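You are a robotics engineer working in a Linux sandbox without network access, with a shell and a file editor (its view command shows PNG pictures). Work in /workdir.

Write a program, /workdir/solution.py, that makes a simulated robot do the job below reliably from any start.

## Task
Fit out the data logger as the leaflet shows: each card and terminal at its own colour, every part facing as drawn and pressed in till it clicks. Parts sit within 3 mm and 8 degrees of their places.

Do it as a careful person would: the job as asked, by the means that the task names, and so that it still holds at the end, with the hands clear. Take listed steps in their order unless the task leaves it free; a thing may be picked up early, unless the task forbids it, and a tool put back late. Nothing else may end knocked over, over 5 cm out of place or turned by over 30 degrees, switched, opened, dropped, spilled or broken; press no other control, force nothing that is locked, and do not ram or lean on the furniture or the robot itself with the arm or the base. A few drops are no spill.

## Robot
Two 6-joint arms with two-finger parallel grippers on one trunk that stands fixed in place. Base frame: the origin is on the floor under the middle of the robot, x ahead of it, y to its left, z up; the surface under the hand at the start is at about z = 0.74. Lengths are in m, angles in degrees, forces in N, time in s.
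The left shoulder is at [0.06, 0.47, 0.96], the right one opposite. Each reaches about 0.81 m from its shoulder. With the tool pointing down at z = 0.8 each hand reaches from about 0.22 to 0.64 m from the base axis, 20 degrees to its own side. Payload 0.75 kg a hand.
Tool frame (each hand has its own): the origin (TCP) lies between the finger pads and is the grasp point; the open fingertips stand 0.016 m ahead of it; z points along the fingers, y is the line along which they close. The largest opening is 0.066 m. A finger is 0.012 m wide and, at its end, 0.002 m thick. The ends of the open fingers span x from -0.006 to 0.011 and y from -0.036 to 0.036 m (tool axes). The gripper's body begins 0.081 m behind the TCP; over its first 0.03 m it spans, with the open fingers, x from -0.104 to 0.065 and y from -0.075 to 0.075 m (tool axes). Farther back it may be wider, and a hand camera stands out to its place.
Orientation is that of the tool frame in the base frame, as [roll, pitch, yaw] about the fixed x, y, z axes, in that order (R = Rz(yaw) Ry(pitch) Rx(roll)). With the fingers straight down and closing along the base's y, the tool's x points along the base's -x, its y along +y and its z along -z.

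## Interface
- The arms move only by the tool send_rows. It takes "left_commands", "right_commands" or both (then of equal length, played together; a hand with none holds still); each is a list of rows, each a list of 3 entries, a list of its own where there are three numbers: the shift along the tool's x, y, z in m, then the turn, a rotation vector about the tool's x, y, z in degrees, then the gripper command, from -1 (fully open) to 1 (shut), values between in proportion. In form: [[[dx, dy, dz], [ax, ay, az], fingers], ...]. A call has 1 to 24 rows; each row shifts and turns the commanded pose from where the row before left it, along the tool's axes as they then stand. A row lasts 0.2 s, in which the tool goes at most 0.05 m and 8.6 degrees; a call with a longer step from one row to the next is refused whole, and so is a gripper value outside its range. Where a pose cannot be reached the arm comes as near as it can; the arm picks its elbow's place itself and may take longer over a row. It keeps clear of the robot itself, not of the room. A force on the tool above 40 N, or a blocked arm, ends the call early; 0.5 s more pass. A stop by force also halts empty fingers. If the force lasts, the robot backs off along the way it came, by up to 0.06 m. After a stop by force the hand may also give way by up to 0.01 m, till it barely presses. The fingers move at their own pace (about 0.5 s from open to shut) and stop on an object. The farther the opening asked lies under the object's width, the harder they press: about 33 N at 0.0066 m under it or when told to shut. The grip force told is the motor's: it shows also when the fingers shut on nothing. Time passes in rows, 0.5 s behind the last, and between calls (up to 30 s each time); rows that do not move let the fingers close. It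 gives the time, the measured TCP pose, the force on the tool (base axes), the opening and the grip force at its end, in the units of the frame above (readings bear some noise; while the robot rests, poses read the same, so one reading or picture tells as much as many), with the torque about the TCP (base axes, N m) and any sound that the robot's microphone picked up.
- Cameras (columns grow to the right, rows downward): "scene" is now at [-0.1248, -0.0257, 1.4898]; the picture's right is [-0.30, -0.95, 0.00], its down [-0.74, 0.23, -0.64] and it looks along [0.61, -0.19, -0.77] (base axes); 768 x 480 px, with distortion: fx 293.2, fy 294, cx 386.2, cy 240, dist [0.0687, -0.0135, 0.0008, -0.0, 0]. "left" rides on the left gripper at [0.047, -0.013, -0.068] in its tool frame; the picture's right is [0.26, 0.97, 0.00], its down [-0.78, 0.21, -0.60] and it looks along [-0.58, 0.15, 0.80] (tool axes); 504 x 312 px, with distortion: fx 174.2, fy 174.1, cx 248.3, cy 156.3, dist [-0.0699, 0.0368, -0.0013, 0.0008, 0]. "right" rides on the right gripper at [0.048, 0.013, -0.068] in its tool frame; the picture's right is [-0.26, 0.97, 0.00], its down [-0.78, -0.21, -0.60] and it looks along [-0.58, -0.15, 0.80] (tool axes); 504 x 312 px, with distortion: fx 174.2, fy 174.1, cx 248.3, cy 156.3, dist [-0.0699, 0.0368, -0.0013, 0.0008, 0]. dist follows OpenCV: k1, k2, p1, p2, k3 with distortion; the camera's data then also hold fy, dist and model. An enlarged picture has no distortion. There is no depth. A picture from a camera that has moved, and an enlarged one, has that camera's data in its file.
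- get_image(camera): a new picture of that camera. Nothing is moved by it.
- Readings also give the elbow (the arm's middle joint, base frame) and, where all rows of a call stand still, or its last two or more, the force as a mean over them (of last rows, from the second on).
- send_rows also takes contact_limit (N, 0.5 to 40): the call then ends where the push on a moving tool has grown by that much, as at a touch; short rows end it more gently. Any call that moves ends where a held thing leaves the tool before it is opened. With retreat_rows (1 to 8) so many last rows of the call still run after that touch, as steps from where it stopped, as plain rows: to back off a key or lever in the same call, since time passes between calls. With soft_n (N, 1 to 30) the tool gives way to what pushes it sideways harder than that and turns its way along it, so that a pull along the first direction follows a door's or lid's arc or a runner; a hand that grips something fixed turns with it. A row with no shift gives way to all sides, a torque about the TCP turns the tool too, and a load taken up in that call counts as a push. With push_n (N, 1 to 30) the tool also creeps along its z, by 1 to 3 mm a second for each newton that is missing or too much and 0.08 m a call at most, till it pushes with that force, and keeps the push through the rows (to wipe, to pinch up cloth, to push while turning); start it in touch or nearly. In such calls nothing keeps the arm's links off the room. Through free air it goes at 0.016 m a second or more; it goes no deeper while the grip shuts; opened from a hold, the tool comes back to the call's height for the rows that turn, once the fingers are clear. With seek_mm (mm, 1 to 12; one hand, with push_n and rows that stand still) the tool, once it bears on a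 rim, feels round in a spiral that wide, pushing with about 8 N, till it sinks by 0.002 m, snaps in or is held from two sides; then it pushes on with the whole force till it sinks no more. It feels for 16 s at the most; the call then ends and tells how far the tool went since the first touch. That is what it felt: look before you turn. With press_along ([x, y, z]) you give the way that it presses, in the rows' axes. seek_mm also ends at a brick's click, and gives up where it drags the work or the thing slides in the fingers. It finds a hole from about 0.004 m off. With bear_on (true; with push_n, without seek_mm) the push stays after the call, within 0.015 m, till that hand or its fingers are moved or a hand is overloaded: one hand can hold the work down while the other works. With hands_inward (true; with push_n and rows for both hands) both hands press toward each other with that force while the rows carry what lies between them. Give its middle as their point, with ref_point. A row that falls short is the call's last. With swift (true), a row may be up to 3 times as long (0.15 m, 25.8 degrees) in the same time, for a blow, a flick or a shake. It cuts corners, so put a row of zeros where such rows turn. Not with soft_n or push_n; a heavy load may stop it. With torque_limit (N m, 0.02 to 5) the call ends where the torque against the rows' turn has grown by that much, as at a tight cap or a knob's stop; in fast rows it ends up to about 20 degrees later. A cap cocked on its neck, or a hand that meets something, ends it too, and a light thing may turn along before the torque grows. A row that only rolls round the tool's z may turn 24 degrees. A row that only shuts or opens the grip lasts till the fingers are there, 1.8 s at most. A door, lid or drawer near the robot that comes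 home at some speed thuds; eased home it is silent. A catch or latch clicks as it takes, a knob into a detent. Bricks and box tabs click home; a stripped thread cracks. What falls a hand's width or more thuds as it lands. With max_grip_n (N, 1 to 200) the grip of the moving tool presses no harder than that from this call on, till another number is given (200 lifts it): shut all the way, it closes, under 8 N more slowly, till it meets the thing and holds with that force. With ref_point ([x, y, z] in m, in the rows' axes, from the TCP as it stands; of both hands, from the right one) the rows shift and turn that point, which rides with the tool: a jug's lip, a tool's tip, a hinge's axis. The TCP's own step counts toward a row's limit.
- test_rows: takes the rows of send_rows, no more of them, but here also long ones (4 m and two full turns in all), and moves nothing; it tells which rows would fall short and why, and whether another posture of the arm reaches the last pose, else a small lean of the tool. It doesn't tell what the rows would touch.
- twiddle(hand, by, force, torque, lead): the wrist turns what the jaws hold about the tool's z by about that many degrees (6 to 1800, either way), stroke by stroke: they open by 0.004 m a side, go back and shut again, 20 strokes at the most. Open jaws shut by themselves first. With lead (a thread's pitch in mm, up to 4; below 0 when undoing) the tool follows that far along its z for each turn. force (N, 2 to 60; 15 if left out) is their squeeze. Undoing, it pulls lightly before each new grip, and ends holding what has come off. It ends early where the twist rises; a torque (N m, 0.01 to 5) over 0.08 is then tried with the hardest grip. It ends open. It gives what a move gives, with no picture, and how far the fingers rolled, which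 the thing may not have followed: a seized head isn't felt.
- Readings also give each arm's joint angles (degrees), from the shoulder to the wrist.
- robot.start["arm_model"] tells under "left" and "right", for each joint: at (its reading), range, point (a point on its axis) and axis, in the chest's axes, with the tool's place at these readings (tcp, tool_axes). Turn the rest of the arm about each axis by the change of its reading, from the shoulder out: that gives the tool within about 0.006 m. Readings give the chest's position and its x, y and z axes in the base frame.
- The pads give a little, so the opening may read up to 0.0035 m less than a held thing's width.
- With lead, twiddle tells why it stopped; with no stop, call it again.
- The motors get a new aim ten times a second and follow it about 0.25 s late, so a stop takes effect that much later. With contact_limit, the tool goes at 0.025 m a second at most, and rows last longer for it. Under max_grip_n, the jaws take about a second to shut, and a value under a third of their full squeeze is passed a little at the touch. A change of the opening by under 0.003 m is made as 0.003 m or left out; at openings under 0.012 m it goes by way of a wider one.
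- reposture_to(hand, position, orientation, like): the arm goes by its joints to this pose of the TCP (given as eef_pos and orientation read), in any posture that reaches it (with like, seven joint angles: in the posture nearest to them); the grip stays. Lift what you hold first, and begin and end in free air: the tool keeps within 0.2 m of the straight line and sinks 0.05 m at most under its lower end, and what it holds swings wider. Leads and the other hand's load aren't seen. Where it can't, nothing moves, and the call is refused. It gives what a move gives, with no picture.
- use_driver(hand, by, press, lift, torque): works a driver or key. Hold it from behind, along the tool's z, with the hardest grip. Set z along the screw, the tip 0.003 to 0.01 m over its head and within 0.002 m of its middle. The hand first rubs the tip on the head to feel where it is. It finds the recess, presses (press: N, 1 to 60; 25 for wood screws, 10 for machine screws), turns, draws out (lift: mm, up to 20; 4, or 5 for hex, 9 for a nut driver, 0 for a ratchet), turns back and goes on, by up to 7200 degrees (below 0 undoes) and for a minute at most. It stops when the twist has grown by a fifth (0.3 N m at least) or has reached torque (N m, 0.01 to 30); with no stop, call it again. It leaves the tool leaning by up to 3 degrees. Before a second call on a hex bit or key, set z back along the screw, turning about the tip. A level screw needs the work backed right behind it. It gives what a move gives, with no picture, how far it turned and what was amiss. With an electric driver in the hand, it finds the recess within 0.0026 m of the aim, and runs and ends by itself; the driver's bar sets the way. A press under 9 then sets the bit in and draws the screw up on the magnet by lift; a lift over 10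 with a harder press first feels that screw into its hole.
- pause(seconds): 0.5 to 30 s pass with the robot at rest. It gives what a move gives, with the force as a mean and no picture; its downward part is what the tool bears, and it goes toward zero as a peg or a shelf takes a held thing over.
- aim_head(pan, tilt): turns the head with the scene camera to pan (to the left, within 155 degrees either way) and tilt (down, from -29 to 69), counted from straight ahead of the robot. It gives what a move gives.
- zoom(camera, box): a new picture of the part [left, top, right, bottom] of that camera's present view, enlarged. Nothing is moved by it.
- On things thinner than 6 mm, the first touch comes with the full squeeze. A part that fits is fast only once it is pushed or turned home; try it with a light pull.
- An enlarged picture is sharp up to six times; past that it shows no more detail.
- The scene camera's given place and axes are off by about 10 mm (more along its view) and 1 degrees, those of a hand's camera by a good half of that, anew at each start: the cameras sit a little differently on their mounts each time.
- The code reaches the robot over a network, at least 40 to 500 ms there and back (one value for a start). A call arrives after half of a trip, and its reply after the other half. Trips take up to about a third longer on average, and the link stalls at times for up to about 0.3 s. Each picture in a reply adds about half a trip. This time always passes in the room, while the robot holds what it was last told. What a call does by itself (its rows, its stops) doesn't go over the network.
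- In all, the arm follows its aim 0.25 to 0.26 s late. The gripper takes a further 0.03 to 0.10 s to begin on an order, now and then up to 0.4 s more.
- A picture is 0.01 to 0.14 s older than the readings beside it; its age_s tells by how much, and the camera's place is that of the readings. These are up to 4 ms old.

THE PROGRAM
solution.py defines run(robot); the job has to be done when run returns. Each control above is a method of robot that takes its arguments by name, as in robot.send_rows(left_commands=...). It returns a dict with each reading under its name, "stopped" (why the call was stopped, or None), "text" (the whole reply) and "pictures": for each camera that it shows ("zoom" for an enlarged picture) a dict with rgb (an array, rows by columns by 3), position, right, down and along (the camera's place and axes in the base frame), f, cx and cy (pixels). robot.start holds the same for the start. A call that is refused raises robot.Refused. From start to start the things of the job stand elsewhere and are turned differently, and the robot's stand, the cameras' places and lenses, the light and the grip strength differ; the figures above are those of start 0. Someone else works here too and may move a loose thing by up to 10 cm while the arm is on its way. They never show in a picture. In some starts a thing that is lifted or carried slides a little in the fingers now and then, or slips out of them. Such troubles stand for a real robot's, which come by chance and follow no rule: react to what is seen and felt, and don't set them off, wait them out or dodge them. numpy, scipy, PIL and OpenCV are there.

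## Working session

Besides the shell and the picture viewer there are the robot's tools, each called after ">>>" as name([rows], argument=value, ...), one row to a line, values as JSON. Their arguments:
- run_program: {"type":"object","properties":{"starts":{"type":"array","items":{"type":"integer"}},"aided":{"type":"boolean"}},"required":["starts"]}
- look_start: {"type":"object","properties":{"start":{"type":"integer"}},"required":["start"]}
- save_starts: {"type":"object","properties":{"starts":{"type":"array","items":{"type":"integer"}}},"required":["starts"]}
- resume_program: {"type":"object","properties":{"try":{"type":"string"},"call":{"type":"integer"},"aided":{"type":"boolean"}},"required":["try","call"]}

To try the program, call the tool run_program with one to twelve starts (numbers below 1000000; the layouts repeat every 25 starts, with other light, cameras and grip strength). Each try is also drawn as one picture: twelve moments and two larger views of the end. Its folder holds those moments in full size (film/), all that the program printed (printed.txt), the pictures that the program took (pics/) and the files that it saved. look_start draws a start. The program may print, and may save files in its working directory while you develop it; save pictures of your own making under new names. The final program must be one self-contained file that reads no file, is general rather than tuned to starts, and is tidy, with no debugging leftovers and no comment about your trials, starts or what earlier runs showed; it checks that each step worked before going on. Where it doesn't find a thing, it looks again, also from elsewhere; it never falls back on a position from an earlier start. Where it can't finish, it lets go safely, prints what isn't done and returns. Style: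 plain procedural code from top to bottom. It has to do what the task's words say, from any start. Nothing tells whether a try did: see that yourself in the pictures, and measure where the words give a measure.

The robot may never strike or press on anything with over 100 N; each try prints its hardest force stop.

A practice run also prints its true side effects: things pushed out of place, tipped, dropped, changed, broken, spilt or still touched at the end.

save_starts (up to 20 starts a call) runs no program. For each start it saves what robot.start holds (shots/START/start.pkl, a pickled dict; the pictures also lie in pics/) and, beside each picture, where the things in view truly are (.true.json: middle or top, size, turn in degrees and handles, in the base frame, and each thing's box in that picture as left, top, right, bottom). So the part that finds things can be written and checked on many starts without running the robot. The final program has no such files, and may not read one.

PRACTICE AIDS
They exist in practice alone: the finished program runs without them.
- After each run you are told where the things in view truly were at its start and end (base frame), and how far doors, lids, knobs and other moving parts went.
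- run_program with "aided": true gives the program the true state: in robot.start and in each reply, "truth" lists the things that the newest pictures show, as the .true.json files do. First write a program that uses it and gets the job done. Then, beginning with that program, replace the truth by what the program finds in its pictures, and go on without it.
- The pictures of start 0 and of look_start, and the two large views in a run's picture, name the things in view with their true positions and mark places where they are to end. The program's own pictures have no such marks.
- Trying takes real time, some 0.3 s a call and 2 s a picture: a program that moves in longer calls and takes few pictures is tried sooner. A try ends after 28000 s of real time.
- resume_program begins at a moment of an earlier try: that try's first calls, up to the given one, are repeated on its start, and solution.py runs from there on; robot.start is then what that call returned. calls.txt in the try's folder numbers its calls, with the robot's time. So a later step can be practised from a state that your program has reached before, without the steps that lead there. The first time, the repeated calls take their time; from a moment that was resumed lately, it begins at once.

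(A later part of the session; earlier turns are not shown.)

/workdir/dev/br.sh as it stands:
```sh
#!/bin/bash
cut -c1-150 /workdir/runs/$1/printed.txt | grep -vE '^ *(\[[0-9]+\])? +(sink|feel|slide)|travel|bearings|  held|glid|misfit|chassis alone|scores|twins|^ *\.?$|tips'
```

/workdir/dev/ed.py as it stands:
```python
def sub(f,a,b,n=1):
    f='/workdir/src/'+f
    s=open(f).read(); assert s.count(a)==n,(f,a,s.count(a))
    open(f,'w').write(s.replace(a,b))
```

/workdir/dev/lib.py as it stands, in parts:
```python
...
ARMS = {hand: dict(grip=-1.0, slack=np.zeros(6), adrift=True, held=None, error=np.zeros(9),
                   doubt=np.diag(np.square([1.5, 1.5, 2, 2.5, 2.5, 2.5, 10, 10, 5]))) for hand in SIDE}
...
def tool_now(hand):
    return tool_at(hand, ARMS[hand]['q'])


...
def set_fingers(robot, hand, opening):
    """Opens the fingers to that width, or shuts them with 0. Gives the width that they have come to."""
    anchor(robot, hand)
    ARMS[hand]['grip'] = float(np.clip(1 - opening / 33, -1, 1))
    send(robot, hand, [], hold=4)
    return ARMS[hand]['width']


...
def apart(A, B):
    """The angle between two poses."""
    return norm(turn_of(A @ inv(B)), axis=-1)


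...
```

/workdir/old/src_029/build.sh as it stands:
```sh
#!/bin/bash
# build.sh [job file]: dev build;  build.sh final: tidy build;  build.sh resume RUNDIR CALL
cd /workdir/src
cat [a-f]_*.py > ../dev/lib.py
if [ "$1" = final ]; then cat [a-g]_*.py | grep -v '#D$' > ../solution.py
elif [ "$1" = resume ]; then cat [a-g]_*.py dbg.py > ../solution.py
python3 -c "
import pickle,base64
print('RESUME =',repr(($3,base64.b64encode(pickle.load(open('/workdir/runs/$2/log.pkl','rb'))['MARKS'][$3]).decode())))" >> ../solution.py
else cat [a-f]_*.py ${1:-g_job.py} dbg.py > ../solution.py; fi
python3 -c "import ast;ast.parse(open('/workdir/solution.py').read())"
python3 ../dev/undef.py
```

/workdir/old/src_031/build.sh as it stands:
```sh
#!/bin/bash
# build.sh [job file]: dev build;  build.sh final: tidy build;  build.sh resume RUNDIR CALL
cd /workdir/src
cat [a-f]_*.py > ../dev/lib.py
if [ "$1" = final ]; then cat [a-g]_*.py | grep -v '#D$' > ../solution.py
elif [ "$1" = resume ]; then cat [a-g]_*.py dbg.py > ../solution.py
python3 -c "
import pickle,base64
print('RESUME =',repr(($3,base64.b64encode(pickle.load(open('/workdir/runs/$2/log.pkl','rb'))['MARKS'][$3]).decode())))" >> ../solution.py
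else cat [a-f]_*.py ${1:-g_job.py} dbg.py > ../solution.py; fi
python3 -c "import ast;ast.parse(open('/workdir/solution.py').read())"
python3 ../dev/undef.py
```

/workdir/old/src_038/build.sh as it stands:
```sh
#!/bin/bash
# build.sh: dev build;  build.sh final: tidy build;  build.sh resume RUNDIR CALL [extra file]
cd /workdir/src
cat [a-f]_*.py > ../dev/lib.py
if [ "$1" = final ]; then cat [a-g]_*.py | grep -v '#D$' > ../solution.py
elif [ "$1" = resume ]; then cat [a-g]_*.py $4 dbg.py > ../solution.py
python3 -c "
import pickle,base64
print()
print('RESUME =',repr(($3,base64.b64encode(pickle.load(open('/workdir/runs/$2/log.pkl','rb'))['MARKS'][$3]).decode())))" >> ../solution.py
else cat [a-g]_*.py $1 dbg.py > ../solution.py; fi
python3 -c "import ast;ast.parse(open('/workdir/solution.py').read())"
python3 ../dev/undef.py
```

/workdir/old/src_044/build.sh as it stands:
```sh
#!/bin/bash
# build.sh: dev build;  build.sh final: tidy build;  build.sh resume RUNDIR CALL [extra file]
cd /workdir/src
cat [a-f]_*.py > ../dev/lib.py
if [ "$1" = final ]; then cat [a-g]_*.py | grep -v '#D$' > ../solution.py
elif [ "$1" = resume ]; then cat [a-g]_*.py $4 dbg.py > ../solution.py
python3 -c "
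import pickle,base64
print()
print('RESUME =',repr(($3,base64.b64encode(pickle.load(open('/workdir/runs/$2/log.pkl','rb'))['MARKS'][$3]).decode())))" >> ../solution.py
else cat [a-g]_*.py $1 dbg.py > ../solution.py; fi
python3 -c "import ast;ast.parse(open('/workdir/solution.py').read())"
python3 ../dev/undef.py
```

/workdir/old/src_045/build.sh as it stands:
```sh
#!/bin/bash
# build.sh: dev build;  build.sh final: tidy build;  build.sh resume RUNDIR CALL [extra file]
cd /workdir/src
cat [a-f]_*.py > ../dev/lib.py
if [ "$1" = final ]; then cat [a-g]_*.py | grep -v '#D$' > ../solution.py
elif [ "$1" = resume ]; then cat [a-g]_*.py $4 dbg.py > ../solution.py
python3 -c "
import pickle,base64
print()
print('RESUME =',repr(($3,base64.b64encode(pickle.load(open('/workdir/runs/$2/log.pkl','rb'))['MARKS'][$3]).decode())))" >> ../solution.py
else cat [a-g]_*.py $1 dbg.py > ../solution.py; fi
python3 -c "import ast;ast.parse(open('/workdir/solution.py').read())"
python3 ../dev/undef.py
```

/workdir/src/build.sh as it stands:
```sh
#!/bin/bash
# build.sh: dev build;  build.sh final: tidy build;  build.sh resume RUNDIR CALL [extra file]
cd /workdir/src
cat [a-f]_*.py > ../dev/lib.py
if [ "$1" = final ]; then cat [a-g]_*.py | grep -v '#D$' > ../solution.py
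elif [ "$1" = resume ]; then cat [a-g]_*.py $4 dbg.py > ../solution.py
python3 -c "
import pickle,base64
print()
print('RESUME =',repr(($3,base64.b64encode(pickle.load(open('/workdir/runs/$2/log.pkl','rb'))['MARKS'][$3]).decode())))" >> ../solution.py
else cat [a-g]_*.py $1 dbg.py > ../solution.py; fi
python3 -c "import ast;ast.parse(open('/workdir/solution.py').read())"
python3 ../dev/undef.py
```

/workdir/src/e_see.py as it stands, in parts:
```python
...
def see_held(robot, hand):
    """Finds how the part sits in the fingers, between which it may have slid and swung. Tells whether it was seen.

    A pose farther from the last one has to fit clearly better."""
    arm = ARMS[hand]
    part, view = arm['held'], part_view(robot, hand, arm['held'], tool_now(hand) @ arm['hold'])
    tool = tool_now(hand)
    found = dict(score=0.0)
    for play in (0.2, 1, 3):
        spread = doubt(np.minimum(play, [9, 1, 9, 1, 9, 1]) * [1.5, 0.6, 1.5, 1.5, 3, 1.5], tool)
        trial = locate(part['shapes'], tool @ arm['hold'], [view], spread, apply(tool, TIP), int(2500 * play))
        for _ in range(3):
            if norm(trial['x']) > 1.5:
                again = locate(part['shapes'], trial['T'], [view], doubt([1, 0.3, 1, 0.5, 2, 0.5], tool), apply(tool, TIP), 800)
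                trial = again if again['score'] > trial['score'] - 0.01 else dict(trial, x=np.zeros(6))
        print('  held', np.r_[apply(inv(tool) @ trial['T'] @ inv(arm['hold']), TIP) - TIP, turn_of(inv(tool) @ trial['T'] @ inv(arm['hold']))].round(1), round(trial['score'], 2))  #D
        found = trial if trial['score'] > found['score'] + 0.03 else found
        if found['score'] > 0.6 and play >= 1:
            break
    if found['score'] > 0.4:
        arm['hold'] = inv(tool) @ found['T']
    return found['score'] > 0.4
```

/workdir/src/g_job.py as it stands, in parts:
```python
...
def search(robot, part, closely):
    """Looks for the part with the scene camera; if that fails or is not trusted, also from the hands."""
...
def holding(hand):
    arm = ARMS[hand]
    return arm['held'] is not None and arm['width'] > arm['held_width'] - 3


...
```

```bash
cd /workdir; grep -l "left the tool" runs/*/printed.txt; for f in $(grep -l "left the tool" runs/*/printed.txt); do echo "== $f"; grep -n -B7 -A10 "left the tool" $f | cut -c1-170 | grep -vE 'sink|twins'; done | head -120; grep -h "heard" runs/04[45]_*/printed.txt | sort | uniq -c
```

```text
runs/021_start0/printed.txt
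runs/022_start7/printed.txt
runs/031_start24/printed.txt
runs/039_start27/printed.txt
runs/044_start54/printed.txt
== runs/021_start0/printed.txt
389-  found two way terminal 0.74 [ 266.2 -135.3  746.4] [  2. -90.   2.] False 8.8
390-  plan two way terminal 11.9 3.1 -15 [324. -70. 748.]
391-  travel right [ 64.  54.  64. -12. 104. -14.] lift 0 short 0
392-   [489]   [490]   [491]   [492]  seen [ 0.2 -0.2  0.5 -1.2 -0.4 -0.1] [0.89 0.4  0.6  0.6 ]
394-  at grip [ 0.5 -0.1 -0.1] [-0.1  0.  -0. ]
395-  travel right [ 75.  51.  75. -50.  77. 126.] lift 5 short 0
396:  stop: stopped in row 16 (right hand): the held thing left the tool; the commanded pose is now the measured one [-0.7 -2.6 -0.5]
397-  travel right [  0. -18. 115.  -2.  85.  -2.] lift 0 short 0
398-  scores two way terminal []
399-   [493]   [494]   [495]   [496]   [497]   [498]   [499]   [500]  scores two way terminal [0.83 0.56 0.75 0.57]
401-  found two way terminal 0.83 [ 300.6 -106.3  747.9] [ 62. -80. -80.] False 4.3
402-  travel left [ 67.  39.  85.   3.  34. -12.] lift 0 short 0
403-   [501]   [502]   [503]   [504]  seen [ 1.9 -3.4 -1.   0.5  0.6 -0.9] [0.69 0.4  0.32 0.51]
405-  travel left [ -3. -23. 119.  -2.  82.  -3.] lift 0 short 0
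406-  plan two way terminal 8.2 0.3 0 [324. -70. 748.]
== runs/022_start7/printed.txt
2228-  at grip [ 0.3 -0.1 -0.6] [-0.1  0.1 -0. ]
2229-  gripped 18.0 of 15.0
2230:  stop: stopped in row 4 (left hand): the held thing left the tool; the commanded pose is now the measured one [-6.   4.4  1. ]
2231-  travel left [ -4. -21. 116.   1.  83.  -3.] lift 0 short 0
2232--- call 2067 cpu 327
2233- [1065]  scores two way terminal [0.48 0.57]
2235-  found two way terminal 0.6 [484.6 -22.7 776.3] [ 66. -71.  71.] False 0.0
2236-  travel left [ 45.  41.  74.   8.  44. -18.] lift 0 short 0
2237- [1074]  bearings left [ 0.4 -5.3 -4.  -1.3  0.3 -0.1] 0.43 prior [3.2 3.1 4.  0.7 0.8 0.8]
2238- [1075] [1076] [1077] [1078] [1079]  seen [-0.8 -0.9  0.  -1.1  0.1 -0.4] [0.47 0.58 0.67 0.   0.58] 0.3
2240-  travel left [ -4. -20. 116.   3.  82.  -4.] lift 0 short 0
== runs/031_start24/printed.txt
560-  at grip [-0.1  0.4  0.3] [0.1 0.1 0.2]
561-  gripped 13.0 of 14
562:  stop right [ 2.2 -0.3  0.4] [-0.1 -2.8 -0.5  0.   0.7  0.5] stopped in row 8 (right hand): the held thing left the tool; the commanded pose is now the measured one
563-  glid 30 [ 2.2  0.  27.6] [-0.1 -0.6  0.2] 46.0
564-  glid 35 [-0.4  0.  34.1] [-0.   0.1  0.4] 44.0
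565-  travel right [ -0. -21. 117.  -2.  86.  -2.] lift [-5.  0.  0.  0.] short 0.0
566--- call 529 cpu 87
567- [186] [187]  scores card retainer [0.6  0.09 0.46 0.43 0.41 0.34 0.14 0.56 0.33 0.23 0.22 0.07 0.34 0.19]
568-  found card retainer 0.61 [ 646.9 -302.   753.6] [-0. -0. -6.] False inf
569-  plan card retainer 13.8 2.0 (0, 10) [ 340. -250.  740.]
570-    right tips [0. 0. 5.] closing [1. 0. 0.] along [ 0.02  0.1  -1.  ] [-0.   -0.1  -0.99] x up 0.1
571-  travel right [ 16.  54.  53.  -1.  64. 109.] lift [ 0.  0. -5.  0.] short 0.0
572- [217]  seen [ 0.6 -0.9  0.9  0.8 -0.2  0.7] [0.85] 0.83
== runs/039_start27/printed.txt
418-  at grip [-0.1  0.  -1.4] [-0.2  0.2 -0. ]
419-  gripped 13.0 of 14
420:  stop right [-0.7 -1.4  0.1] [-0.  -2.3 -0.8  0.4  0.2 -0.3] stopped in row 10 (right hand): the held thing left the tool; the commanded pose is now the measured one
421-  glid 30 [ 0.8 -1.3 31.2] [-0.2 -0.3 -0.1] 57.0
422-  glid 35 [ 0.  -0.7 34.2] [-0.3  0.2 -0.3] 55.0
423-  travel right [ -4. -23. 119.  -0.  85.  -2.] lift [0. 0. 0. 0.] short 0.0
424--- call 393 cpu 82
425- [161] [162]  scores card retainer [0.75 0.56 0.3 ]
426-  found card retainer 0.75 [ 647.7 -224.   753.5] [-0. -0. 88.] False inf
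427-  drag? cost 0.2
428-  plan card retainer 11.9 0.2 (0, 0) [330.  60. 740.]
429-    right tips [ 0. 20.  5.] closing [ 1.  0. -0.] along [ 0.31 -0.01 -0.95] [ 0.    0.31 -0.95] x up -0.31
430-  travel right [ 26.  50.  61. -11.  55.  34.] lift [ 0.  0. -5.  0.] short 0.0
== runs/044_start54/printed.txt
464-  at grip [ 0.3 -0.3  0.7] [0.3 0.1 0. ]
465-  gripped 13.3 of 14
466:  stop left [-1.8  0.4 -0.2] [-0.  -2.   0.3  0.4 -0.2 -0.2] stopped in row 8 (left hand): the held thing left the tool; the commanded pose is now the measured one
467-  glid 30 [ 1.5 -2.2 31.7] [-0.3 -0.3 -0.4] 119.0
468-  glid 35 [ 1.1 -1.2 38.3] [-0.4 -0.5 -0.3] 119.0
469-  travel left [ -4. -19. 117.  -2.  84.  -6.] lift [0. 0. 0. 0.] short 0.0
470--- call 448 cpu 95
471- [204] [205]  scores card retainer [0.78 0.78 0.53 0.51 0.29]
472-  found card retainer 0.78 [319.3  14.6 745.5] [-0.  1.  0.] False inf
473-  drag? cost 0.0
474-  plan card retainer 6.6 2.8 (0, 0) home
475-    left tips [ 0. 54.  5.] closing [-1.  0.  0.] along [-0.01 -0.74 -0.67] [-0.01 -0.74 -0.67] x up 0.74
476-  hidden [0.  0.  0.5] [False False False]
    162   heard snap
```

```bash
cd /workdir; cat > dev/hs2.py <<'EOF'
import sys,re,glob,numpy as np
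for f in sorted(sum((glob.glob(f'/workdir/runs/{int(r):03d}_start*/printed.txt') for r in sys.argv[1:]),[])):
    cur=[];part='';k=0;out=[];npick=0
    for l in open(f):
        if 'plan ' in l: part=re.search(r'plan (\S+ \S+)',l)[1]
        if 'gripped' in l: k=0;npick+=1
        if 'left the tool' in l: out.append(f'#{npick} {part} OUT')
        m=re.match(r'((?: ?\[\d+\])+)\s+held \[(.*?)\] (\S+)',l.strip())
        if m: cur.append((int(re.findall(r'\d+',m[1])[-1]),np.array(m[2].split(),float),float(m[3])))
        elif cur:
            b=None
            for t in cur:
                if b is None or t[2]>b[2]+0.03: b=t
            s=np.linalg.norm(b[1][:3])
            if k==0 and s>2.6 or k==1 and s>1.5: out.append(f'#{npick} {part} {"lift" if k==0 else "CARRY"} {b[1][:3]} {b[1][4]} {b[2]}')
            k+=1;cur=[]
    print(f.split('/')[-2],npick,'picks')
    for o in out: print('     ',o)
EOF
python3 dev/hs2.py 31 39 44 45
```

```text
031_start13 14 picks
      #3 input card CARRY [-2.6 -0.8 -0.2] -1.0 0.67
031_start19 15 picks
      #3 processor card lift [-3.1 -0.1  1.1] -0.7 0.71
      #6 card retainer lift [-2.4 -0.4  1.3] -0.0 0.76
      #9 two way lift [-4.2 -0.   0.2] -0.9 0.69
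031_start20 4 picks
031_start21 14 picks
      #13 four way lift [-1.9  0.2  2.8] 0.7 0.59
031_start22 14 picks
031_start23 15 picks
031_start24 18 picks
      #7 card retainer OUT
      #11 radio module lift [ 1. -0.  5.] 0.9 0.69
      #12 radio module CARRY [-1.2  0.1  1.2] -2.3 0.63
      #15 three way lift [-3.9  0.2  1.5] -2.7 0.48
      #15 three way CARRY [-2.6  0.2  3.9] -0.9 0.55
039_start26 14 picks
      #8 radio module CARRY [-1.4  0.1  1.8] -4.0 0.62
      #13 four way lift [-1.7  0.2  2.4] -0.2 0.53
039_start27 16 picks
      #2 input card lift [-2.5 -0.1  0.9] -2.1 0.73
      #5 card retainer OUT
      #12 two way CARRY [1.2 0.  1.9] 0.6 0.57
      #16 four way lift [-2.7  0.2  1.7] 0.1 0.7
039_start28 8 picks
039_start29 7 picks
039_start30 15 picks
      #5 processor card CARRY [-1.6 -0.1  1. ] -2.4 0.6
      #9 radio module CARRY [1.2 0.  2.1] 1.4 0.65
      #10 two way CARRY [-0.1  0.   1.6] 0.3 0.75
      #12 three way lift [-2.8  0.2  2. ] -1.4 0.55
      #12 three way CARRY [-0.3 -0.   1.5] 1.5 0.57
039_start45 16 picks
      #6 card retainer lift [-2.6 -0.4  1. ] -0.9 0.88
      #15 four way lift [-4.1  0.1  4.2] 5.1 0.52
044_start31 16 picks
      #15 four way CARRY [-0.2 -0.1  2. ] 0.9 0.58
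044_start33 17 picks
044_start37 15 picks
      #7 radio module lift [ 1.9 -0.1  2.1] 1.4 0.68
044_start39 14 picks
      #3 input card CARRY [-1.7 -0.1  1.1] -3.2 0.7
044_start53 16 picks
      #15 four way lift [3.6 0.1 3.1] -3.8 0.57
044_start54 15 picks
      #6 card retainer OUT
      #15 four way CARRY [1.6 0.1 2.3] -1.1 0.67
045_start25 17 picks
      #8 card retainer CARRY [ 1.3  0.3 -1.2] 2.6 0.84
045_start32 15 picks
045_start34 15 picks
      #10 three way lift [-2.9 -0.   1. ] -1.2 0.61
045_start35 14 picks
      #5 card retainer lift [2.1 0.  1.9] -1.2 0.79
      #6 card retainer CARRY [ 1.5 -0.3 -1. ] 3.8 0.76
045_start36 14 picks
      #6 card retainer CARRY [ 1.7 -0.4 -1.1] 5.1 0.77
045_start38 18 picks
      #4 input card lift [-4.1  0.   3.9] 0.4 0.65
      #7 card retainer lift [-0.2  0.1  4.4] 0.2 0.65
      #8 card retainer CARRY [ 2.5  1.  -2.6] 6.0 0.65
      #9 card retainer lift [-0.1 -0.2  2.9] -1.1 0.83
      #9 card retainer CARRY [-0.9 -0.3  1.2] -0.0 0.79
      #16 four way lift [-3.   0.2  2.7] 0.4 0.55
045_start40 15 picks
045_start41 15 picks
      #2 memory card CARRY [-2.8  0.1  1.9] -4.0 0.66
      #7 card retainer lift [-2.3 -0.1  2. ] -2.1 0.78
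      #10 two way CARRY [-1.5  0.1  2.2] -0.2 0.56
      #13 three way CARRY [ 1.7 -0.1  3. ] 1.7 0.59
045_start42 14 picks
      #7 radio module CARRY [ 0.2 -0.   1.7] -0.5 0.73
      #10 two way CARRY [ 1.1 -0.1  1.3] 0.1 0.61
      #11 three way CARRY [-1.6  0.2  2.8] -0.4 0.58
      #12 three way CARRY [ 1.3 -0.1  1.1] 1.0 0.61
045_start43 13 picks
      #8 two way lift [1.9 0.3 2.6] 0.9 0.67
      #9 two way lift [-2.7 -0.1 -0.2] 0.5 0.69
045_start44 14 picks
045_start46 16 picks
```

```bash
cd /workdir/src; PYTHONPATH=../dev python3 - <<'EOF'
from ed import sub
sub('e_see.py', '''    tool = tool_now(hand)
    found = dict(score=0.0)
''', '''    tool = tool_now(hand)
    found = dict(score=0.0, merit=0.0)
''')
sub('e_see.py', '''        found = trial if trial['score'] > found['score'] + 0.03 else found
''', '''        trial['merit'] = trial['score'] - 0.009 * max(apart(trial['T'], tool @ arm['hold']) - 4, 0)
        found = trial if trial['merit'] > found['merit'] + 0.03 else found
''')
EOF
cat > x3.py <<'EOF'

# dev: lets parts fall on purpose to exercise the recovery
DROPS = {'memory card': 'lift', 'processor card': 'lift', 'radio module': 'lift', 'three way terminal': 'over'}
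def slip(robot, hand, when):
    part = ARMS[hand]['held']
    if part and DROPS.get(part['name']) == when:
        del DROPS[part['name']]
        print('  INJECTED DROP', part['name'], when)
        set_fingers(robot, hand, ARMS[hand]['width'] + 8)
        set_fingers(robot, hand, 0)
_pick, _insert = pick, insert
def pick(robot, hand, part, grip, skew):
    if not _pick(robot, hand, part, grip, skew):
        return False
    slip(robot, hand, 'lift')
    return holding(hand)
def insert(robot, hand, place, home):
    slip(robot, hand, 'over')
    return _insert(robot, hand, place, home)
EOF
./build.sh x3.py
```

```text
unused globals ['make_card', 'make_terminal']
```

>>> run_program(starts=[1,7,16])

```text
start 1: the program ran to its end; ended at 1326 s after 1085 calls; force stops 0; side effects: none; picture: runs/046_start1/film.png
truly, at the start (base frame, m): power card middle [0.543, 0.187, 0.785], turned -90.0 degrees; processor card middle [0.543, 0.267, 0.785], turned -90.0 degrees; input card middle [0.543, 0.147, 0.785], turned -90.0 degrees; memory card middle [0.543, 0.227, 0.785], turned -90.0 degrees; card retainer middle [0.652, -0.186, 0.753], turned -77.0 degrees; radio module middle [0.645, -0.318, 0.752], turned -79.0 degrees; two way terminal middle [0.435, -0.209, 0.754], turned -17.0 degrees; three way terminal middle [0.455, -0.064, 0.754], turned -84.0 degrees; four way terminal middle [0.438, -0.272, 0.754], turned 99.0 degrees; logger chassis middle [0.543, 0.005, 0.793], turned -90.0 degrees; logger assembly jig middle [0.535, 0.005, 0.755], turned -90.0 degrees; red work t-shirt middle [0.527, -0.462, 0.784], its own corners (two of the hem, then the upper outer ends) [[0.434, -0.47, 0.743], [0.537, -0.444, 0.742], [0.446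, -0.587, 0.752], [0.459, -0.403, 0.741]], the middle of its top edge [0.636, -0.493, 0.744], 12% lying open
truly, at the end (base frame, m): power card middle [0.564, 0.065, 0.807], turned -90.0 degrees; processor card middle [0.564, 0.037, 0.807], turned -90.0 degrees; input card middle [0.564, 0.01, 0.807], turned -90.0 degrees; memory card middle [0.565, -0.019, 0.807], turned -90.0 degrees; card retainer middle [0.588, 0.024, 0.836], turned 90.0 degrees; radio module middle [0.572, -0.072, 0.795], turned -91.0 degrees; two way terminal middle [0.494, 0.066, 0.782], turned -90.0 degrees; three way terminal middle [0.494, 0.022, 0.782], turned -90.0 degrees; four way terminal middle [0.494, -0.03, 0.782], turned -90.0 degrees; red work t-shirt middle [0.527, -0.462, 0.784], its own corners (two of the hem, then the upper outer ends) [[0.434, -0.47, 0.743], [0.537, -0.444, 0.742], [0.446, -0.587, 0.752], [0.459, -0.403, 0.741]], the middle of its top edge [0.636, -0.493, 0.744], 12% lying open
                                                                                                                                                                                                                                                                                                                                                                                                                                                                                                                                                                                                                                                                                                                                                                                                                                                                                                                                                                                                                                                                                                                                                                                                                                                                                                                                                                                                                                           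                                                                                                                                                                                                                                                                                                                                                                                                                                                                                                                                                                                                                                                                                                                                                                                                                                                                                                                                                                                                                                                                                                           .
cpu 178 pictures 202 calls 1085 not done []

start 7: the program ran to its end; ended at 1502 s after 1204 calls; force stops 0; side effects: none; picture: runs/046_start7/film.png
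truly, at the start (base frame, m): power card middle [0.543, 0.087, 0.785], turned -90.0 degrees; processor card middle [0.543, 0.167, 0.785], turned -90.0 degrees; input card middle [0.543, 0.047, 0.785], turned -90.0 degrees; memory card middle [0.543, 0.127, 0.785], turned -90.0 degrees; card retainer middle [0.535, -0.362, 0.753], turned 88.0 degrees; radio module middle [0.565, -0.238, 0.76], turned 56.0 degrees; two way terminal middle [0.449, -0.347, 0.754], turned 19.0 degrees; three way terminal middle [0.505, -0.264, 0.754], turned -70.0 degrees; four way terminal middle [0.404, -0.391, 0.751], turned 68.0 degrees; red work t-shirt middle [0.527, -0.562, 0.784], its own corners (two of the hem, then the upper outer ends) [[0.433, -0.57, 0.743], [0.537, -0.544, 0.742], [0.446, -0.687, 0.752], [0.459, -0.503, 0.741]], the middle of its top edge [0.636, -0.594, 0.744], 12% lying open; logger chassis middle [0.543, -0.095, 0.793], turned -90.0 degrees; logger assembly jig middle [0.535, -0.095, 0.755], turned -90.0 degrees
truly, at the end (base frame, m): power card middle [0.564, -0.033, 0.807], turned -90.0 degrees; processor card middle [0.564, -0.06, 0.807], turned -90.0 degrees; input card middle [0.564, -0.088, 0.807], turned -90.0 degrees; memory card middle [0.564, -0.117, 0.808], turned -90.0 degrees; card retainer middle [0.588, -0.075, 0.836], turned -90.0 degrees; radio module middle [0.572, -0.171, 0.795], turned -90.0 degrees; two way terminal middle [0.494, -0.033, 0.782], turned -90.0 degrees; three way terminal middle [0.494, -0.077, 0.782], turned -90.0 degrees; four way terminal middle [0.494, -0.129, 0.782], turned -90.0 degrees; red work t-shirt middle [0.527, -0.562, 0.784], its own corners (two of the hem, then the upper outer ends) [[0.433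, -0.57, 0.743], [0.537, -0.544, 0.742], [0.446, -0.687, 0.752], [0.459, -0.503, 0.741]], the middle of its top edge [0.636, -0.594, 0.744], 12% lying open
                                                                                                                                                                                                                                                                                                                                                                                                                                                                                                                                                                                                                                                                                                                                                                                                                                                                                                                                                                                                                                                                                                                                                                                                                                                                                                                                                                                                                                                                                                                                                                                                                                                                                                                                                                                                                                                                                                                                                                                                                                                                                                                                                                                                                                                                                                                                    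                                                                                                                                                                                                                  .
cpu 161 pictures 206 calls 1204 not done []

start 16: the program ran to its end; ended at 2093 s after 1676 calls; force stops 0; side effects: none; picture: runs/046_start16/film.png
truly, at the start (base frame, m): power card middle [0.543, 0.187, 0.785], turned -90.0 degrees; processor card middle [0.543, 0.267, 0.785], turned -90.0 degrees; input card middle [0.543, 0.147, 0.785], turned -90.0 degrees; memory card middle [0.543, 0.227, 0.785], turned -90.0 degrees; card retainer middle [0.598, -0.219, 0.753], turned 170.0 degrees; radio module middle [0.643, -0.09, 0.76], turned 172.0 degrees; two way terminal middle [0.398, -0.13, 0.746], turned 34.0 degrees; three way terminal middle [0.356, -0.028, 0.746], turned -76.0 degrees; four way terminal middle [0.272, -0.182, 0.746], turned 123.0 degrees; logger chassis middle [0.543, 0.005, 0.793], turned -90.0 degrees; logger assembly jig middle [0.535, 0.005, 0.755], turned -90.0 degrees; red work t-shirt middle [0.527, -0.462, 0.784], its own corners (two of the hem, then the upper outer ends) [[0.433, -0.47, 0.743], [0.537, -0.444, 0.742], [0.446, -0.587, 0.752], [0.459, -0.403, 0.741]], the middle of its top edge [0.636, -0.494, 0.744], 12% lying open
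truly, at the end (base frame, m): power card middle [0.566, 0.065, 0.807], turned -89.0 degrees; processor card middle [0.566, 0.037, 0.807], turned -90.0 degrees; input card middle [0.566, 0.009, 0.807], turned -90.0 degrees; memory card middle [0.566, -0.019, 0.807], turned -90.0 degrees; card retainer middle [0.59, 0.023, 0.836], turned 90.0 degrees; radio module middle [0.574, -0.073, 0.795], turned -90.0 degrees; two way terminal middle [0.496, 0.065, 0.782], turned -90.0 degrees; three way terminal middle [0.496, 0.021, 0.782], turned -90.0 degrees; four way terminal middle [0.496, -0.031, 0.782], turned -90.0 degrees; red work t-shirt middle [0.527, -0.462, 0.784], its own corners (two of the hem, then the upper outer ends) [[0.433, -0.47, 0.743], [0.537, -0.444, 0.742], [0.446, -0.587, 0.752], [0.459, -0.403, 0.741]], the middle of its top edge [0.636, -0.494, 0.744], 12% lying open
                                                                                                                                                                                                                                                                                                                                                                                                                                                                                                                                                                                                                                                                                                                                                                                                                                                                                                                                                                                                                                                                                                                                                                                                                                                                                                                                                                                                                                                                                                                                                       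                                                                                                                                                                                                                                                                                                                                                                                                                                                                                                                                                                                                                                                                                                                                                                                                                                                                                                                                                                                               .
cpu 188 pictures 259 calls 1676 not done []
```

```bash
cd /workdir/dev; for s in 1 7 16; do echo "=== $s"; ./br.sh 046_start$s | grep -A7 INJECTED | grep -E 'INJ|found|plan|heard|stop' ; done; python3 st.py 46 2>/dev/null | grep -A30 start16
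```

```text
=== 1
  INJECTED DROP memory card lift
  found memory card 0.6 [538.9 224.5 796.9] [ -1. -11.  -0.] False inf
  plan memory card 9.4 5.3 (0, 0) home
  INJECTED DROP processor card lift
  found processor card 0.67 [538.9 267.1 796.7] [ -4. -12.   0.] False inf
  plan processor card 6.5 3.0 (0, 0) home
  INJECTED DROP radio module lift
  found radio module 0.76 [ 653.1 -333.7  752. ] [-90.  -5.   5.] False inf
  plan radio module 14.8 7.3 (28, 0) [ 340. -250.  740.]
  INJECTED DROP three way terminal over
  found three way terminal 0.72 [434.3  43.1 754.3] [-61.  73.  61.] False 20.7
  plan three way terminal 2.7 0.6 (0, 0) home
=== 7
  INJECTED DROP memory card lift
  found memory card 0.47 [530.4 135.2 795.8] [-6. -9.  0.] True inf
  plan memory card 18.6 7.0 (0, 0) [557. -29. 776.]
  INJECTED DROP processor card lift
  found processor card 0.68 [530.9 173.  796.9] [ -0. -11.  -0.] False inf
  plan processor card 18.0 2.9 (0, 0) [557. -29. 776.]
  INJECTED DROP radio module lift
  found radio module 0.74 [ 567.  -225.4  760.1] [ -36. -106.  106.] False inf
  plan radio module 4.8 2.9 (0, 0) home
  INJECTED DROP three way terminal over
  found three way terminal 0.82 [394.8 -67.7 751.8] [ 0.  1. -9.] False 46.7
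  plan three way terminal 0.1 0.1 (0, 0) home
=== 16
  INJECTED DROP radio module lift
  found memory card 0.65 [538.1 230.2 795.2] [ 0. -0.  0.] True inf
  plan memory card 5.8 1.5 (0, 0) home
  INJECTED DROP memory card lift
  found memory card 0.54 [536.3 234.5 795.7] [ -4. -12.   0.] False inf
  plan memory card 9.2 5.4 (0, 0) home
  INJECTED DROP processor card lift
  found processor card 0.68 [545.6 268.9 800.8] [ 2. 10.  0.] True inf
  plan processor card 5.2 1.5 (0, 0) home
  INJECTED DROP three way terminal over
  found three way terminal 0.73 [432.   24.8 759.9] [-149.  101.   -1.] False 0.0
  plan three way terminal 11.4 1.2 (0, 0) [340. 138. 751.]
046_start16
   memory ca home                   l [-8 0 62] [0.81 0. -0.59] up0.81           looks 0 ups 0 calls 42 
   memory ca home                   l [-18 0 62] [0.74 0. -0.67] up0.86          looks 3 ups 0 calls 72 SNAP
   input car home                   l [-18 0 62] [0.74 0. -0.67] up0.74          looks 11 ups 3 calls 198 SNAP
   processor home                   l [-18 0 62] [0.74 0. -0.67] up0.74          looks 0 ups 0 calls 37 
   processor home                   l [-18 0 62] [0.59 0. -0.81] up-0.44         looks 5 ups 2 calls 145 
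   processor                                                                     looks 0 ups 0 calls 34 jig tip
   processor                                                                     looks 0 ups 0 calls 32 tip
   processor home                   l [-12 0 66] [0. -0.74 -0.67] up0.73         looks 0 ups 0 calls 32 
   processor                                                                     looks 0 ups 0 calls 4 
   processor                                                                     looks 0 ups 0 calls 4 
   processor home                   l [-18 0 62] [0.59 0. -0.81] up-0.61         looks 8 ups 3 calls 172 SNAP
   power car home                   l [-18 0 62] [0.67 0. -0.74] up0.67          looks 6 ups 1 calls 124 SNAP
   card reta [340 -150 740]         r [0 0 5] [-0. -0.21 -0.98] up-0.21          looks 1 ups 0 calls 44 
   card reta home                   l [0 -40 5] [0. -0.74 -0.67] up0.74          looks 3 ups 0 calls 74 SNAP
   radio mod (15, 20) [346 -260 752 r [0 0 12] [-0.2 0.35 -0.91] up-0.4          looks 1 ups 0 calls 58 
   radio mod home                   r [0 0 12] [-0. 0.81 -0.59] up-0.59          looks 3 ups 0 calls 58 SNAP
   two way t [320 54 746]           r [0 0 14] [0.35 0.2 -0.91] up-0.42          looks 1 ups 0 calls 42 
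   two way t [340 150 740]          l [0 0 14] [-0. -0.74 -0.67] up-0.66         looks 1 ups 0 calls 43 
   two way t home                   l [0 0 14] [0.31 0. -0.95] up-0.32           looks 3 ups 0 calls 69 SNAP
   three way [330 -60 740]          r [0 0 14] [0. 0.74 -0.67] up-0.65           looks 1 ups 0 calls 44 jig
   three way home                   l [0 0 14] [0.5 0. -0.87] up-0.51            looks 0 ups 0 calls 34 
   three way [340 138 751]          r [0 0 14] [0. 0.67 -0.74] up0.74            looks 1 ups 0 calls 56 
   three way home                   l [0 0 14] [0. -0.67 -0.74] up0.74           looks 3 ups 0 calls 85 SNAP
   four way  [330 -60 740]          r [0 0 14] [-0.37 0.64 -0.67] up0.68         looks 1 ups 0 calls 50 
   four way  home                   r [0 0 14] [0.41 0. -0.91] up-0.41           looks 3 ups 0 calls 60 SNAP
046_start7
   memory ca [557 -29 776]          l [-18 0 62] [0.81 0. -0.59] up0.81          looks 0 ups 0 calls 39 
   memory ca [557 -29 776]          l [-18 0 62] [0.81 0. -0.59] up0.89          looks 3 ups 0 calls 73 
   memory ca home                   r [-1 0 62] [0.74 0. -0.67] up0.76           looks 3 ups 0 calls 87 SNAP
   input car [557 -29 776]          l [-18 0 62] [0.81 0. -0.59] up0.81          looks 3 ups 0 calls 67 
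```

```bash
cd /workdir; f=runs/046_start16/printed.txt; awk '/== processor/{p=1} /== power/{p=0} p' $f | cut -c1-140 | grep -vE '^ *(\[[0-9]+\])? +(sink|feel|slide)|travel|twins|bearings|glid|^ *\.?$' | tail -n +14 | head -150
```

```text
  INJECTED DROP processor card lift
-- call 412 cpu 82
 [181] [182]  scores processor card [0.68]
  found processor card 0.68 [545.6 268.9 800.8] [ 2. 10.  0.] True inf
  plan processor card 5.2 1.5 (0, 0) home
    left tips [-18.   0.  62.] closing [0. 1. 0.] along [ 0.44  0.04 -0.9 ] [ 0.59  0.   -0.81] x up -0.44
  hidden [0. 0. 0.] [False False False]
 [185]  seen [-1.3 -0.1  2.4  0.  -0.4 -0.3] [0.68] 0.73
  at grip [-1.6  0.2 -1.5] [-0.1  0.9 -0. ]
  gripped 12.8 of 14
  slid 27.1 of 27.7 effort 0 [ 0.1  0.6 -4. ] [-0.2  1.1]
 [186]  held [ 0.4  0.1 -0.   0.5 -0.4 -0.1] 0.68
 [187]  held [ 0.3  0.3  0.4  0.7 -0.2 -0.2] 0.68
 [189]  held [ 0.1  0.  -0.1  0.1  0.2 -0.1] 0.6
 [190]  held [ 0.1  0.1 -0.   0.1  0.3 -0.1] 0.61
  misfit [ 1.9 51.2] [-0.4  0.4 -0.7]
 [192]  held [ 0.   0.  -0.  -0.1 -0.   0. ] 0.65
 [193]  held [ 0.2 -0.  -0.2 -0.2  0.3 -0.2] 0.65
  misfit [ 1.5 32.3] [0.2 0.2 0.4]
 [195]  held [ 0.2  0.  -0.   0.3  0.1  0.1] 0.53
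 [196] [197]  held [ 0.2  0.1  0.6  0.9  3.1 -0.4] 0.59
 [198] [199]  held [ 0.1  0.1  0.9  0.8  3.8 -0.4] 0.59
  misfit [ 3.6 11.7] [-0.2  3.9  0.6]
  sunk to [2.7 8.3] [-1.6  0.1  5.4]
  slid -7.8 of -16.6 effort 22.8 [-6.7  5.2 19.5] [-0.1  0.9]
  slid 8.0 of 9 effort 4.5 [ 4.5 -5.8 -6.7] [ 0.4 -0.3]
 [201]  held [-0.3  0.  -0.2 -0.3  0.5  0. ] 0.59
 [202]  held [-0.4  0.1 -0.2 -0.4  1.3 -0.3] 0.63
  misfit [3.  8.8] [1.4 3.  0.4]
  sunk to [2.  8.7] [-2.9  1.4  5.8]
  slid -8.9 of -17.0 effort 27.4 [-8.6  4.6 25.7] [-0.4  1.2]
  slid 9.1 of 9 effort 3.2 [ 6.6 -9.  -7.4] [ 1.3 -1.1]
 [204]  held [-0.1  0.1 -0.3  0.   1.   0.3] 0.55
 [205] [206]  held [ 0.   0.1 -0.9  0.   1.9 -0. ] 0.63
  misfit [3.4 8.5] [2.  3.5 0.5]
  sunk to [2.3 8.8] [-1.8 -0.2  1.2]
  slid -8.7 of -17.1 effort 30.7 [-8.7  3.2 29.8] [-0.2  0.5]
-- call 557 cpu 90
 [207]  jig moved [ 1.2 -1.2  0.   0.   0.   0. ] 0.61
 [208]  scores processor card [0.54]
  found processor card 0.54 [558.8  39.8 820.2] [ 2. -2.  0.] True inf
  chassis alone [-0.2 -0.3  0.5  0.2 -0.   0.1]
  touched left [ 0.2 -1.7  4.9] [ 0.43 -0.25 -0.87]
  slid -0.8 of -11.9 effort 32.0 [-6.3  2.8 25.2] [ 0.6 -0.1]
-- call 591 cpu 91
 [211] [212]  scores processor card [0.65]
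  found processor card 0.65 [558.9  39.8 820.6] [ 1. -2.  0.] True inf
  touched left [ 1.4 -2.1  4.6] [ 0.43 -0.25 -0.87]
  slid -0.5 of -11.6 effort 32.4 [-3.  -0.9 27. ] [ 0.8 -0.3]
-- call 623 cpu 93
 [215] [216]  scores processor card [0.64]
  found processor card 0.64 [558.9  39.6 820.8] [ 1. -2.  0.] True inf
  plan processor card 6.6 2.6 (0, 0) home
    left tips [-12.   0.  66.] closing [-1.  0.  0.] along [ 0.02 -0.73 -0.69] [ 0.   -0.74 -0.67] x up 0.73
  hidden [0.05 0.01 0.75] [False False False]
 [219]  seen [-3.5  2.3  0.7 -0.4 -0.7  0.1] [0.56] 0.65
  at grip [-0.6 -0.  -1.6] [-0.   0.1 -0.1]
  gripped 30.9 of 32
  slid 10.5 of 27.7 effort 13.3 [  9.   -4.1 -11.1] [1.  0.1]
-- call 655 cpu 95
 [220] [221]  scores processor card [0.67]
  found processor card 0.67 [557.4  39.9 833. ] [ 1. -2.  1.] True inf
-- call 659 cpu 96
 [223] [224]  scores processor card [0.68]
  found processor card 0.68 [557.5  39.9 832.9] [ 1. -2.  1.] True inf
-- call 663 cpu 97
 [226] [227]  scores processor card [0.68]
  found processor card 0.68 [557.6  39.9 832.8] [ 1. -2.  1.] True inf
  plan processor card 6.2 2.5 (0, 0) home
    left tips [-18.   0.  62.] closing [0. 1. 0.] along [ 0.61  0.03 -0.79] [ 0.59  0.   -0.81] x up -0.61
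  hidden [0. 0. 0.] [False False False]
 [230]  seen [-0.3  0.5  0.2 -0.8  0.1 -0.9] [0.58] 0.66
  at grip [-1.2  0.6 -2.1] [1.5 1.5 0.8]
  gripped 12.8 of 14
  slid 27.6 of 27.7 effort 0 [ 0.4 -0.5 -4. ] [-0.7 -0.1]
 [231]  held [ 0.4 -0.   0.2  0.4 -0.1 -0.1] 0.56
 [232]  held [ 0.3  0.1  0.5  0.6 -0.1 -0.1] 0.54
 [233]  held [ 0.   0.2  0.9  0.7 -0.6  0.1] 0.56
 [235]  held [ 0.   0.   0.   0.2 -0.   0. ] 0.57
 [236]  held [-0.4  0.2  0.6  0.3 -0.3  0.2] 0.56
 [237]  held [-0.2  0.2  0.5  0.3  0.1 -0.1] 0.56
  misfit [ 2.8 51. ] [0.1 0.3 0.1]
 [239]  held [-0.1  0.   0.1 -0.2 -0.4  0.1] 0.64
 [240]  held [-0.3  0.2  0.4 -0.1 -0.7  0.2] 0.67
  misfit [ 1.5 33.7] [0.4 0.2 0.3]
  chassis alone [-0.1 -0.5  0.2  0.3  0.   0.2]
 [242] [243] [244] [245]  held [ 0.9 -0.2 -0.4  1.3  7.7 -0.6] 0.53
 [246] [247]  held [ 0.8 -0.   0.1  1.3  8.2 -0.8] 0.55
 [248] [249]  held [ 0.7  0.   0.2  1.3  8.5 -1. ] 0.54
  misfit [ 9.2 13.8] [-0.7  8.6  0.7]
  slid 15.6 of 13.2 effort 0 [  9.7 -10.2  -0.2] [ 1.4 -2.1]
 [251]  held [-0.1  0.  -0.1 -0.1  0.4 -0.1] 0.49
 [252] [253]  held [-0.9  0.3  0.3 -1.2 -3.7  0.7] 0.62
  misfit [ 4.3 42.5] [-0.4  4.4  1.1]
  chassis alone [-0.1 -0.4  0.2  0.2  0.   0.2]
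 [255]  held [ 0.1  0.   0.  -0.1 -0.  -0. ] 0.64
 [256]  held [-0.   0.   0.2 -0.1 -0.2  0. ] 0.64
  misfit [ 2.7 31.4] [0.9 0.6 0.8]
 [258]  held [ 0.1  0.  -0.  -0.1  0.3  0.1] 0.54
 [259] [260]  held [ 0.6 -0.2 -0.3  0.3  3.7 -0.6] 0.61
  misfit [ 4.1 11.6] [-0.8  3.9  0.8]
  sunk to [2.8 4.2] [-5.5  2.8  5.9]
  slid -2.4 of -12.5 effort 23.9 [-8.5  7.1 20.2] [-0.1 -0.1]
  slid 8.5 of 9 effort 4.0 [ 4.6 -6.  -7.5] [0.8 0. ]
 [262]  held [-0.1  0.1 -0.2 -0.3  0.6  0.2] 0.59
 [263] [264]  held [ 0.2 -0.  -0.8 -0.4  1.5 -0. ] 0.62
  misfit [ 3.7 10.2] [0.7 2.  0.6]
  sunk to [2.8 6.3] [-2.1 -2.1  7.8]
  slid -4.3 of -14.6 effort 27.4 [-7.4  6.2 22.6] [-0.2  0.1]
  slid 9.6 of 9 effort 5.5 [ 3.9 -4.2 -7.6] [ 1.5 -0.2]
 [266]  held [-0.2  0.1 -0.2 -0.2  0.8  0.3] 0.53
 [267] [268]  held [ 0.3 -0.  -0.8 -0.4  2.4 -0.1] 0.6
 [269] [270]  held [ 0.3 -0.1 -0.9 -0.4  2.4 -0.1] 0.6
  misfit [ 3.8 10.9] [0.6 2.2 0.4]
  sunk to [2.8 4.4] [-3.9 -0.4 11.2]
  heard snap
  slid -6.3 of -12.7 effort 12.8 [-3.   1.9 12.6] [-0.3  0.5]
```

```bash
cd /workdir/src; ./build.sh
```

```text
unused globals ['make_card', 'make_terminal']
```

>>> run_program(starts=[47,48,49,50,51,52,55,56,57,58,59,60])

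```text
start 47: the program ran to its end; ended at 1604 s after 1128 calls; force stops 0; side effects: none; picture: runs/047_start47/film.png
truly, at the start (base frame, m): power card middle [0.543, 0.187, 0.785], turned -90.0 degrees; processor card middle [0.543, 0.267, 0.785], turned -90.0 degrees; input card middle [0.543, 0.147, 0.785], turned -90.0 degrees; memory card middle [0.543, 0.227, 0.785], turned -90.0 degrees; card retainer middle [0.557, -0.222, 0.753], turned -117.0 degrees; radio module middle [0.66, -0.1, 0.76], turned -75.0 degrees; two way terminal middle [0.451, -0.17, 0.754], turned -170.0 degrees; three way terminal middle [0.417, -0.126, 0.754], turned 35.0 degrees; four way terminal middle [0.422, -0.291, 0.754], turned -101.0 degrees; logger chassis middle [0.543, 0.005, 0.793], turned -90.0 degrees; logger assembly jig middle [0.535, 0.005, 0.755], turned -90.0 degrees
truly, at the end (base frame, m): power card middle [0.565, 0.067, 0.807], turned -90.0 degrees; processor card middle [0.565, 0.039, 0.807], turned -90.0 degrees; input card middle [0.565, 0.011, 0.807], turned -90.0 degrees; memory card middle [0.565, -0.017, 0.807], turned -91.0 degrees; card retainer middle [0.589, 0.025, 0.836], turned 90.0 degrees; radio module middle [0.573, -0.071, 0.795], turned -90.0 degrees; two way terminal middle [0.495, 0.067, 0.782], turned -90.0 degrees; three way terminal middle [0.495, 0.023, 0.782], turned -90.0 degrees; four way terminal middle [0.495, -0.029, 0.782], turned -90.0 degrees; red work t-shirt middle [0.527, -0.462, 0.784], its own corners (two of the hem, then the upper outer ends) [[0.434, -0.47, 0.743], [0.537, -0.444, 0.742], [0.446, -0.587, 0.752], [0.459, -0.403, 0.741]], the middle of its top edge [0.636, -0.493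, 0.744], 12% lying open
                                                                                                                                                                                                                                                                                                                                                                                                                                                                                                                                                                                                                                                                                                                                                                                                                                                                                                                                                                                                                                                                                                                                                                                                                                                                                                                                                                                                                                                                                                                                                                                                                                                                                                                                                                                                                                                                                                                                                                                                                                                                                                                                                                                                                                                                                                                                                                                                                                                                       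                                                                               .
cpu 176 pictures 196 calls 1128 not done []

start 48: the program ran to its end; ended at 1588 s after 1099 calls; force stops 0; side effects: none; picture: runs/047_start48/film.png
truly, at the start (base frame, m): power card middle [0.543, 0.187, 0.785], turned -90.0 degrees; processor card middle [0.543, 0.267, 0.785], turned -90.0 degrees; input card middle [0.543, 0.147, 0.785], turned -90.0 degrees; memory card middle [0.543, 0.227, 0.785], turned -90.0 degrees; card retainer middle [0.618, -0.268, 0.753], turned -65.0 degrees; radio module middle [0.446, 0.135, 0.76], turned 174.0 degrees; two way terminal middle [0.449, -0.212, 0.754], turned -57.0 degrees; three way terminal middle [0.416, -0.128, 0.754], turned -33.0 degrees; four way terminal middle [0.495, -0.274, 0.754], turned 16.0 degrees; logger chassis middle [0.543, 0.005, 0.793], turned -90.0 degrees; logger assembly jig middle [0.535, 0.005, 0.755], turned -90.0 degrees; red work t-shirt middle [0.527, -0.462, 0.784], its own corners (two of the hem, then the upper outer ends) [[0.433, -0.47, 0.743], [0.537, -0.444, 0.742], [0.446, -0.587, 0.752], [0.459, -0.403, 0.741]], the middle of its top edge [0.636, -0.494, 0.744], 12% lying open
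truly, at the end (base frame, m): power card middle [0.564, 0.066, 0.807], turned -89.0 degrees; processor card middle [0.564, 0.038, 0.807], turned -90.0 degrees; input card middle [0.564, 0.01, 0.807], turned -90.0 degrees; memory card middle [0.564, -0.018, 0.807], turned -90.0 degrees; card retainer middle [0.588, 0.024, 0.836], turned 90.0 degrees; radio module middle [0.572, -0.072, 0.795], turned -90.0 degrees; two way terminal middle [0.494, 0.066, 0.782], turned -90.0 degrees; three way terminal middle [0.494, 0.022, 0.782], turned -90.0 degrees; four way terminal middle [0.494, -0.03, 0.782], turned -90.0 degrees; red work t-shirt middle [0.527, -0.462, 0.784], its own corners (two of the hem, then the upper outer ends) [[0.433, -0.47, 0.743], [0.537, -0.444, 0.742], [0.446, -0.587, 0.752], [0.459, -0.403, 0.741]], the middle of its top edge [0.636, -0.494, 0.744], 12% lying open
                                                                                                                                                                                                                                                                                                                                                                                                                                                                                                                                                                                                                                                                                                                                                                                                                                                                                                                                                                                                                                                                                                                                                                                                                                                                                                                                                                                                                                                                                                                                                        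                                                                                                                                                                                                                                                                                                                                                                                                                                                                                                                                                                                                                                                                                                                                                                                                                                                                                                                                                                                              .
cpu 202 pictures 185 calls 1099 not done []

start 49: the program ran to its end; ended at 1592 s after 1108 calls; force stops 0; side effects: none; picture: runs/047_start49/film.png
truly, at the start (base frame, m): power card middle [0.543, 0.137, 0.785], turned -90.0 degrees; processor card middle [0.543, 0.217, 0.785], turned -90.0 degrees; input card middle [0.543, 0.097, 0.785], turned -90.0 degrees; memory card middle [0.543, 0.177, 0.785], turned -90.0 degrees; card retainer middle [0.638, -0.298, 0.753], turned -96.0 degrees; radio module middle [0.566, -0.27, 0.76], turned 164.0 degrees; two way terminal middle [0.417, -0.241, 0.754], turned 99.0 degrees; three way terminal middle [0.432, -0.159, 0.754], turned 173.0 degrees; four way terminal middle [0.448, -0.327, 0.754], turned -123.0 degrees; logger chassis middle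 [0.543, -0.045, 0.793], turned -90.0 degrees; red work t-shirt middle [0.527, -0.512, 0.784], its own corners (two of the hem, then the upper outer ends) [[0.433, -0.52, 0.743], [0.537, -0.494, 0.742], [0.446, -0.637, 0.752], [0.459, -0.453, 0.741]], the middle of its top edge [0.636, -0.544, 0.744], 12% lying open; logger assembly jig middle [0.535, -0.045, 0.755], turned -90.0 degrees
truly, at the end (base frame, m): power card middle [0.564, 0.017, 0.807], turned -90.0 degrees; processor card middle [0.564, -0.011, 0.807], turned -90.0 degrees; input card middle [0.564, -0.038, 0.807], turned -90.0 degrees; memory card middle [0.565, -0.067, 0.808], turned -90.0 degrees; card retainer middle [0.588, -0.025, 0.836], turned -90.0 degrees; radio module middle [0.572, -0.121, 0.795], turned -90.0 degrees; two way terminal middle [0.494, 0.017, 0.782], turned -90.0 degrees; three way terminal middle [0.494, -0.027, 0.782], turned -90.0 degrees; four way terminal middle [0.494, -0.079, 0.782], turned -90.0 degrees; red work t-shirt middle [0.527, -0.512, 0.784], its own corners (two of the hem, then the upper outer ends) [[0.433, -0.52, 0.743], [0.537, -0.494, 0.742], [0.446, -0.637, 0.752], [0.459, -0.453, 0.741]], the middle of its top edge [0.636, -0.544, 0.744], 12% lying open
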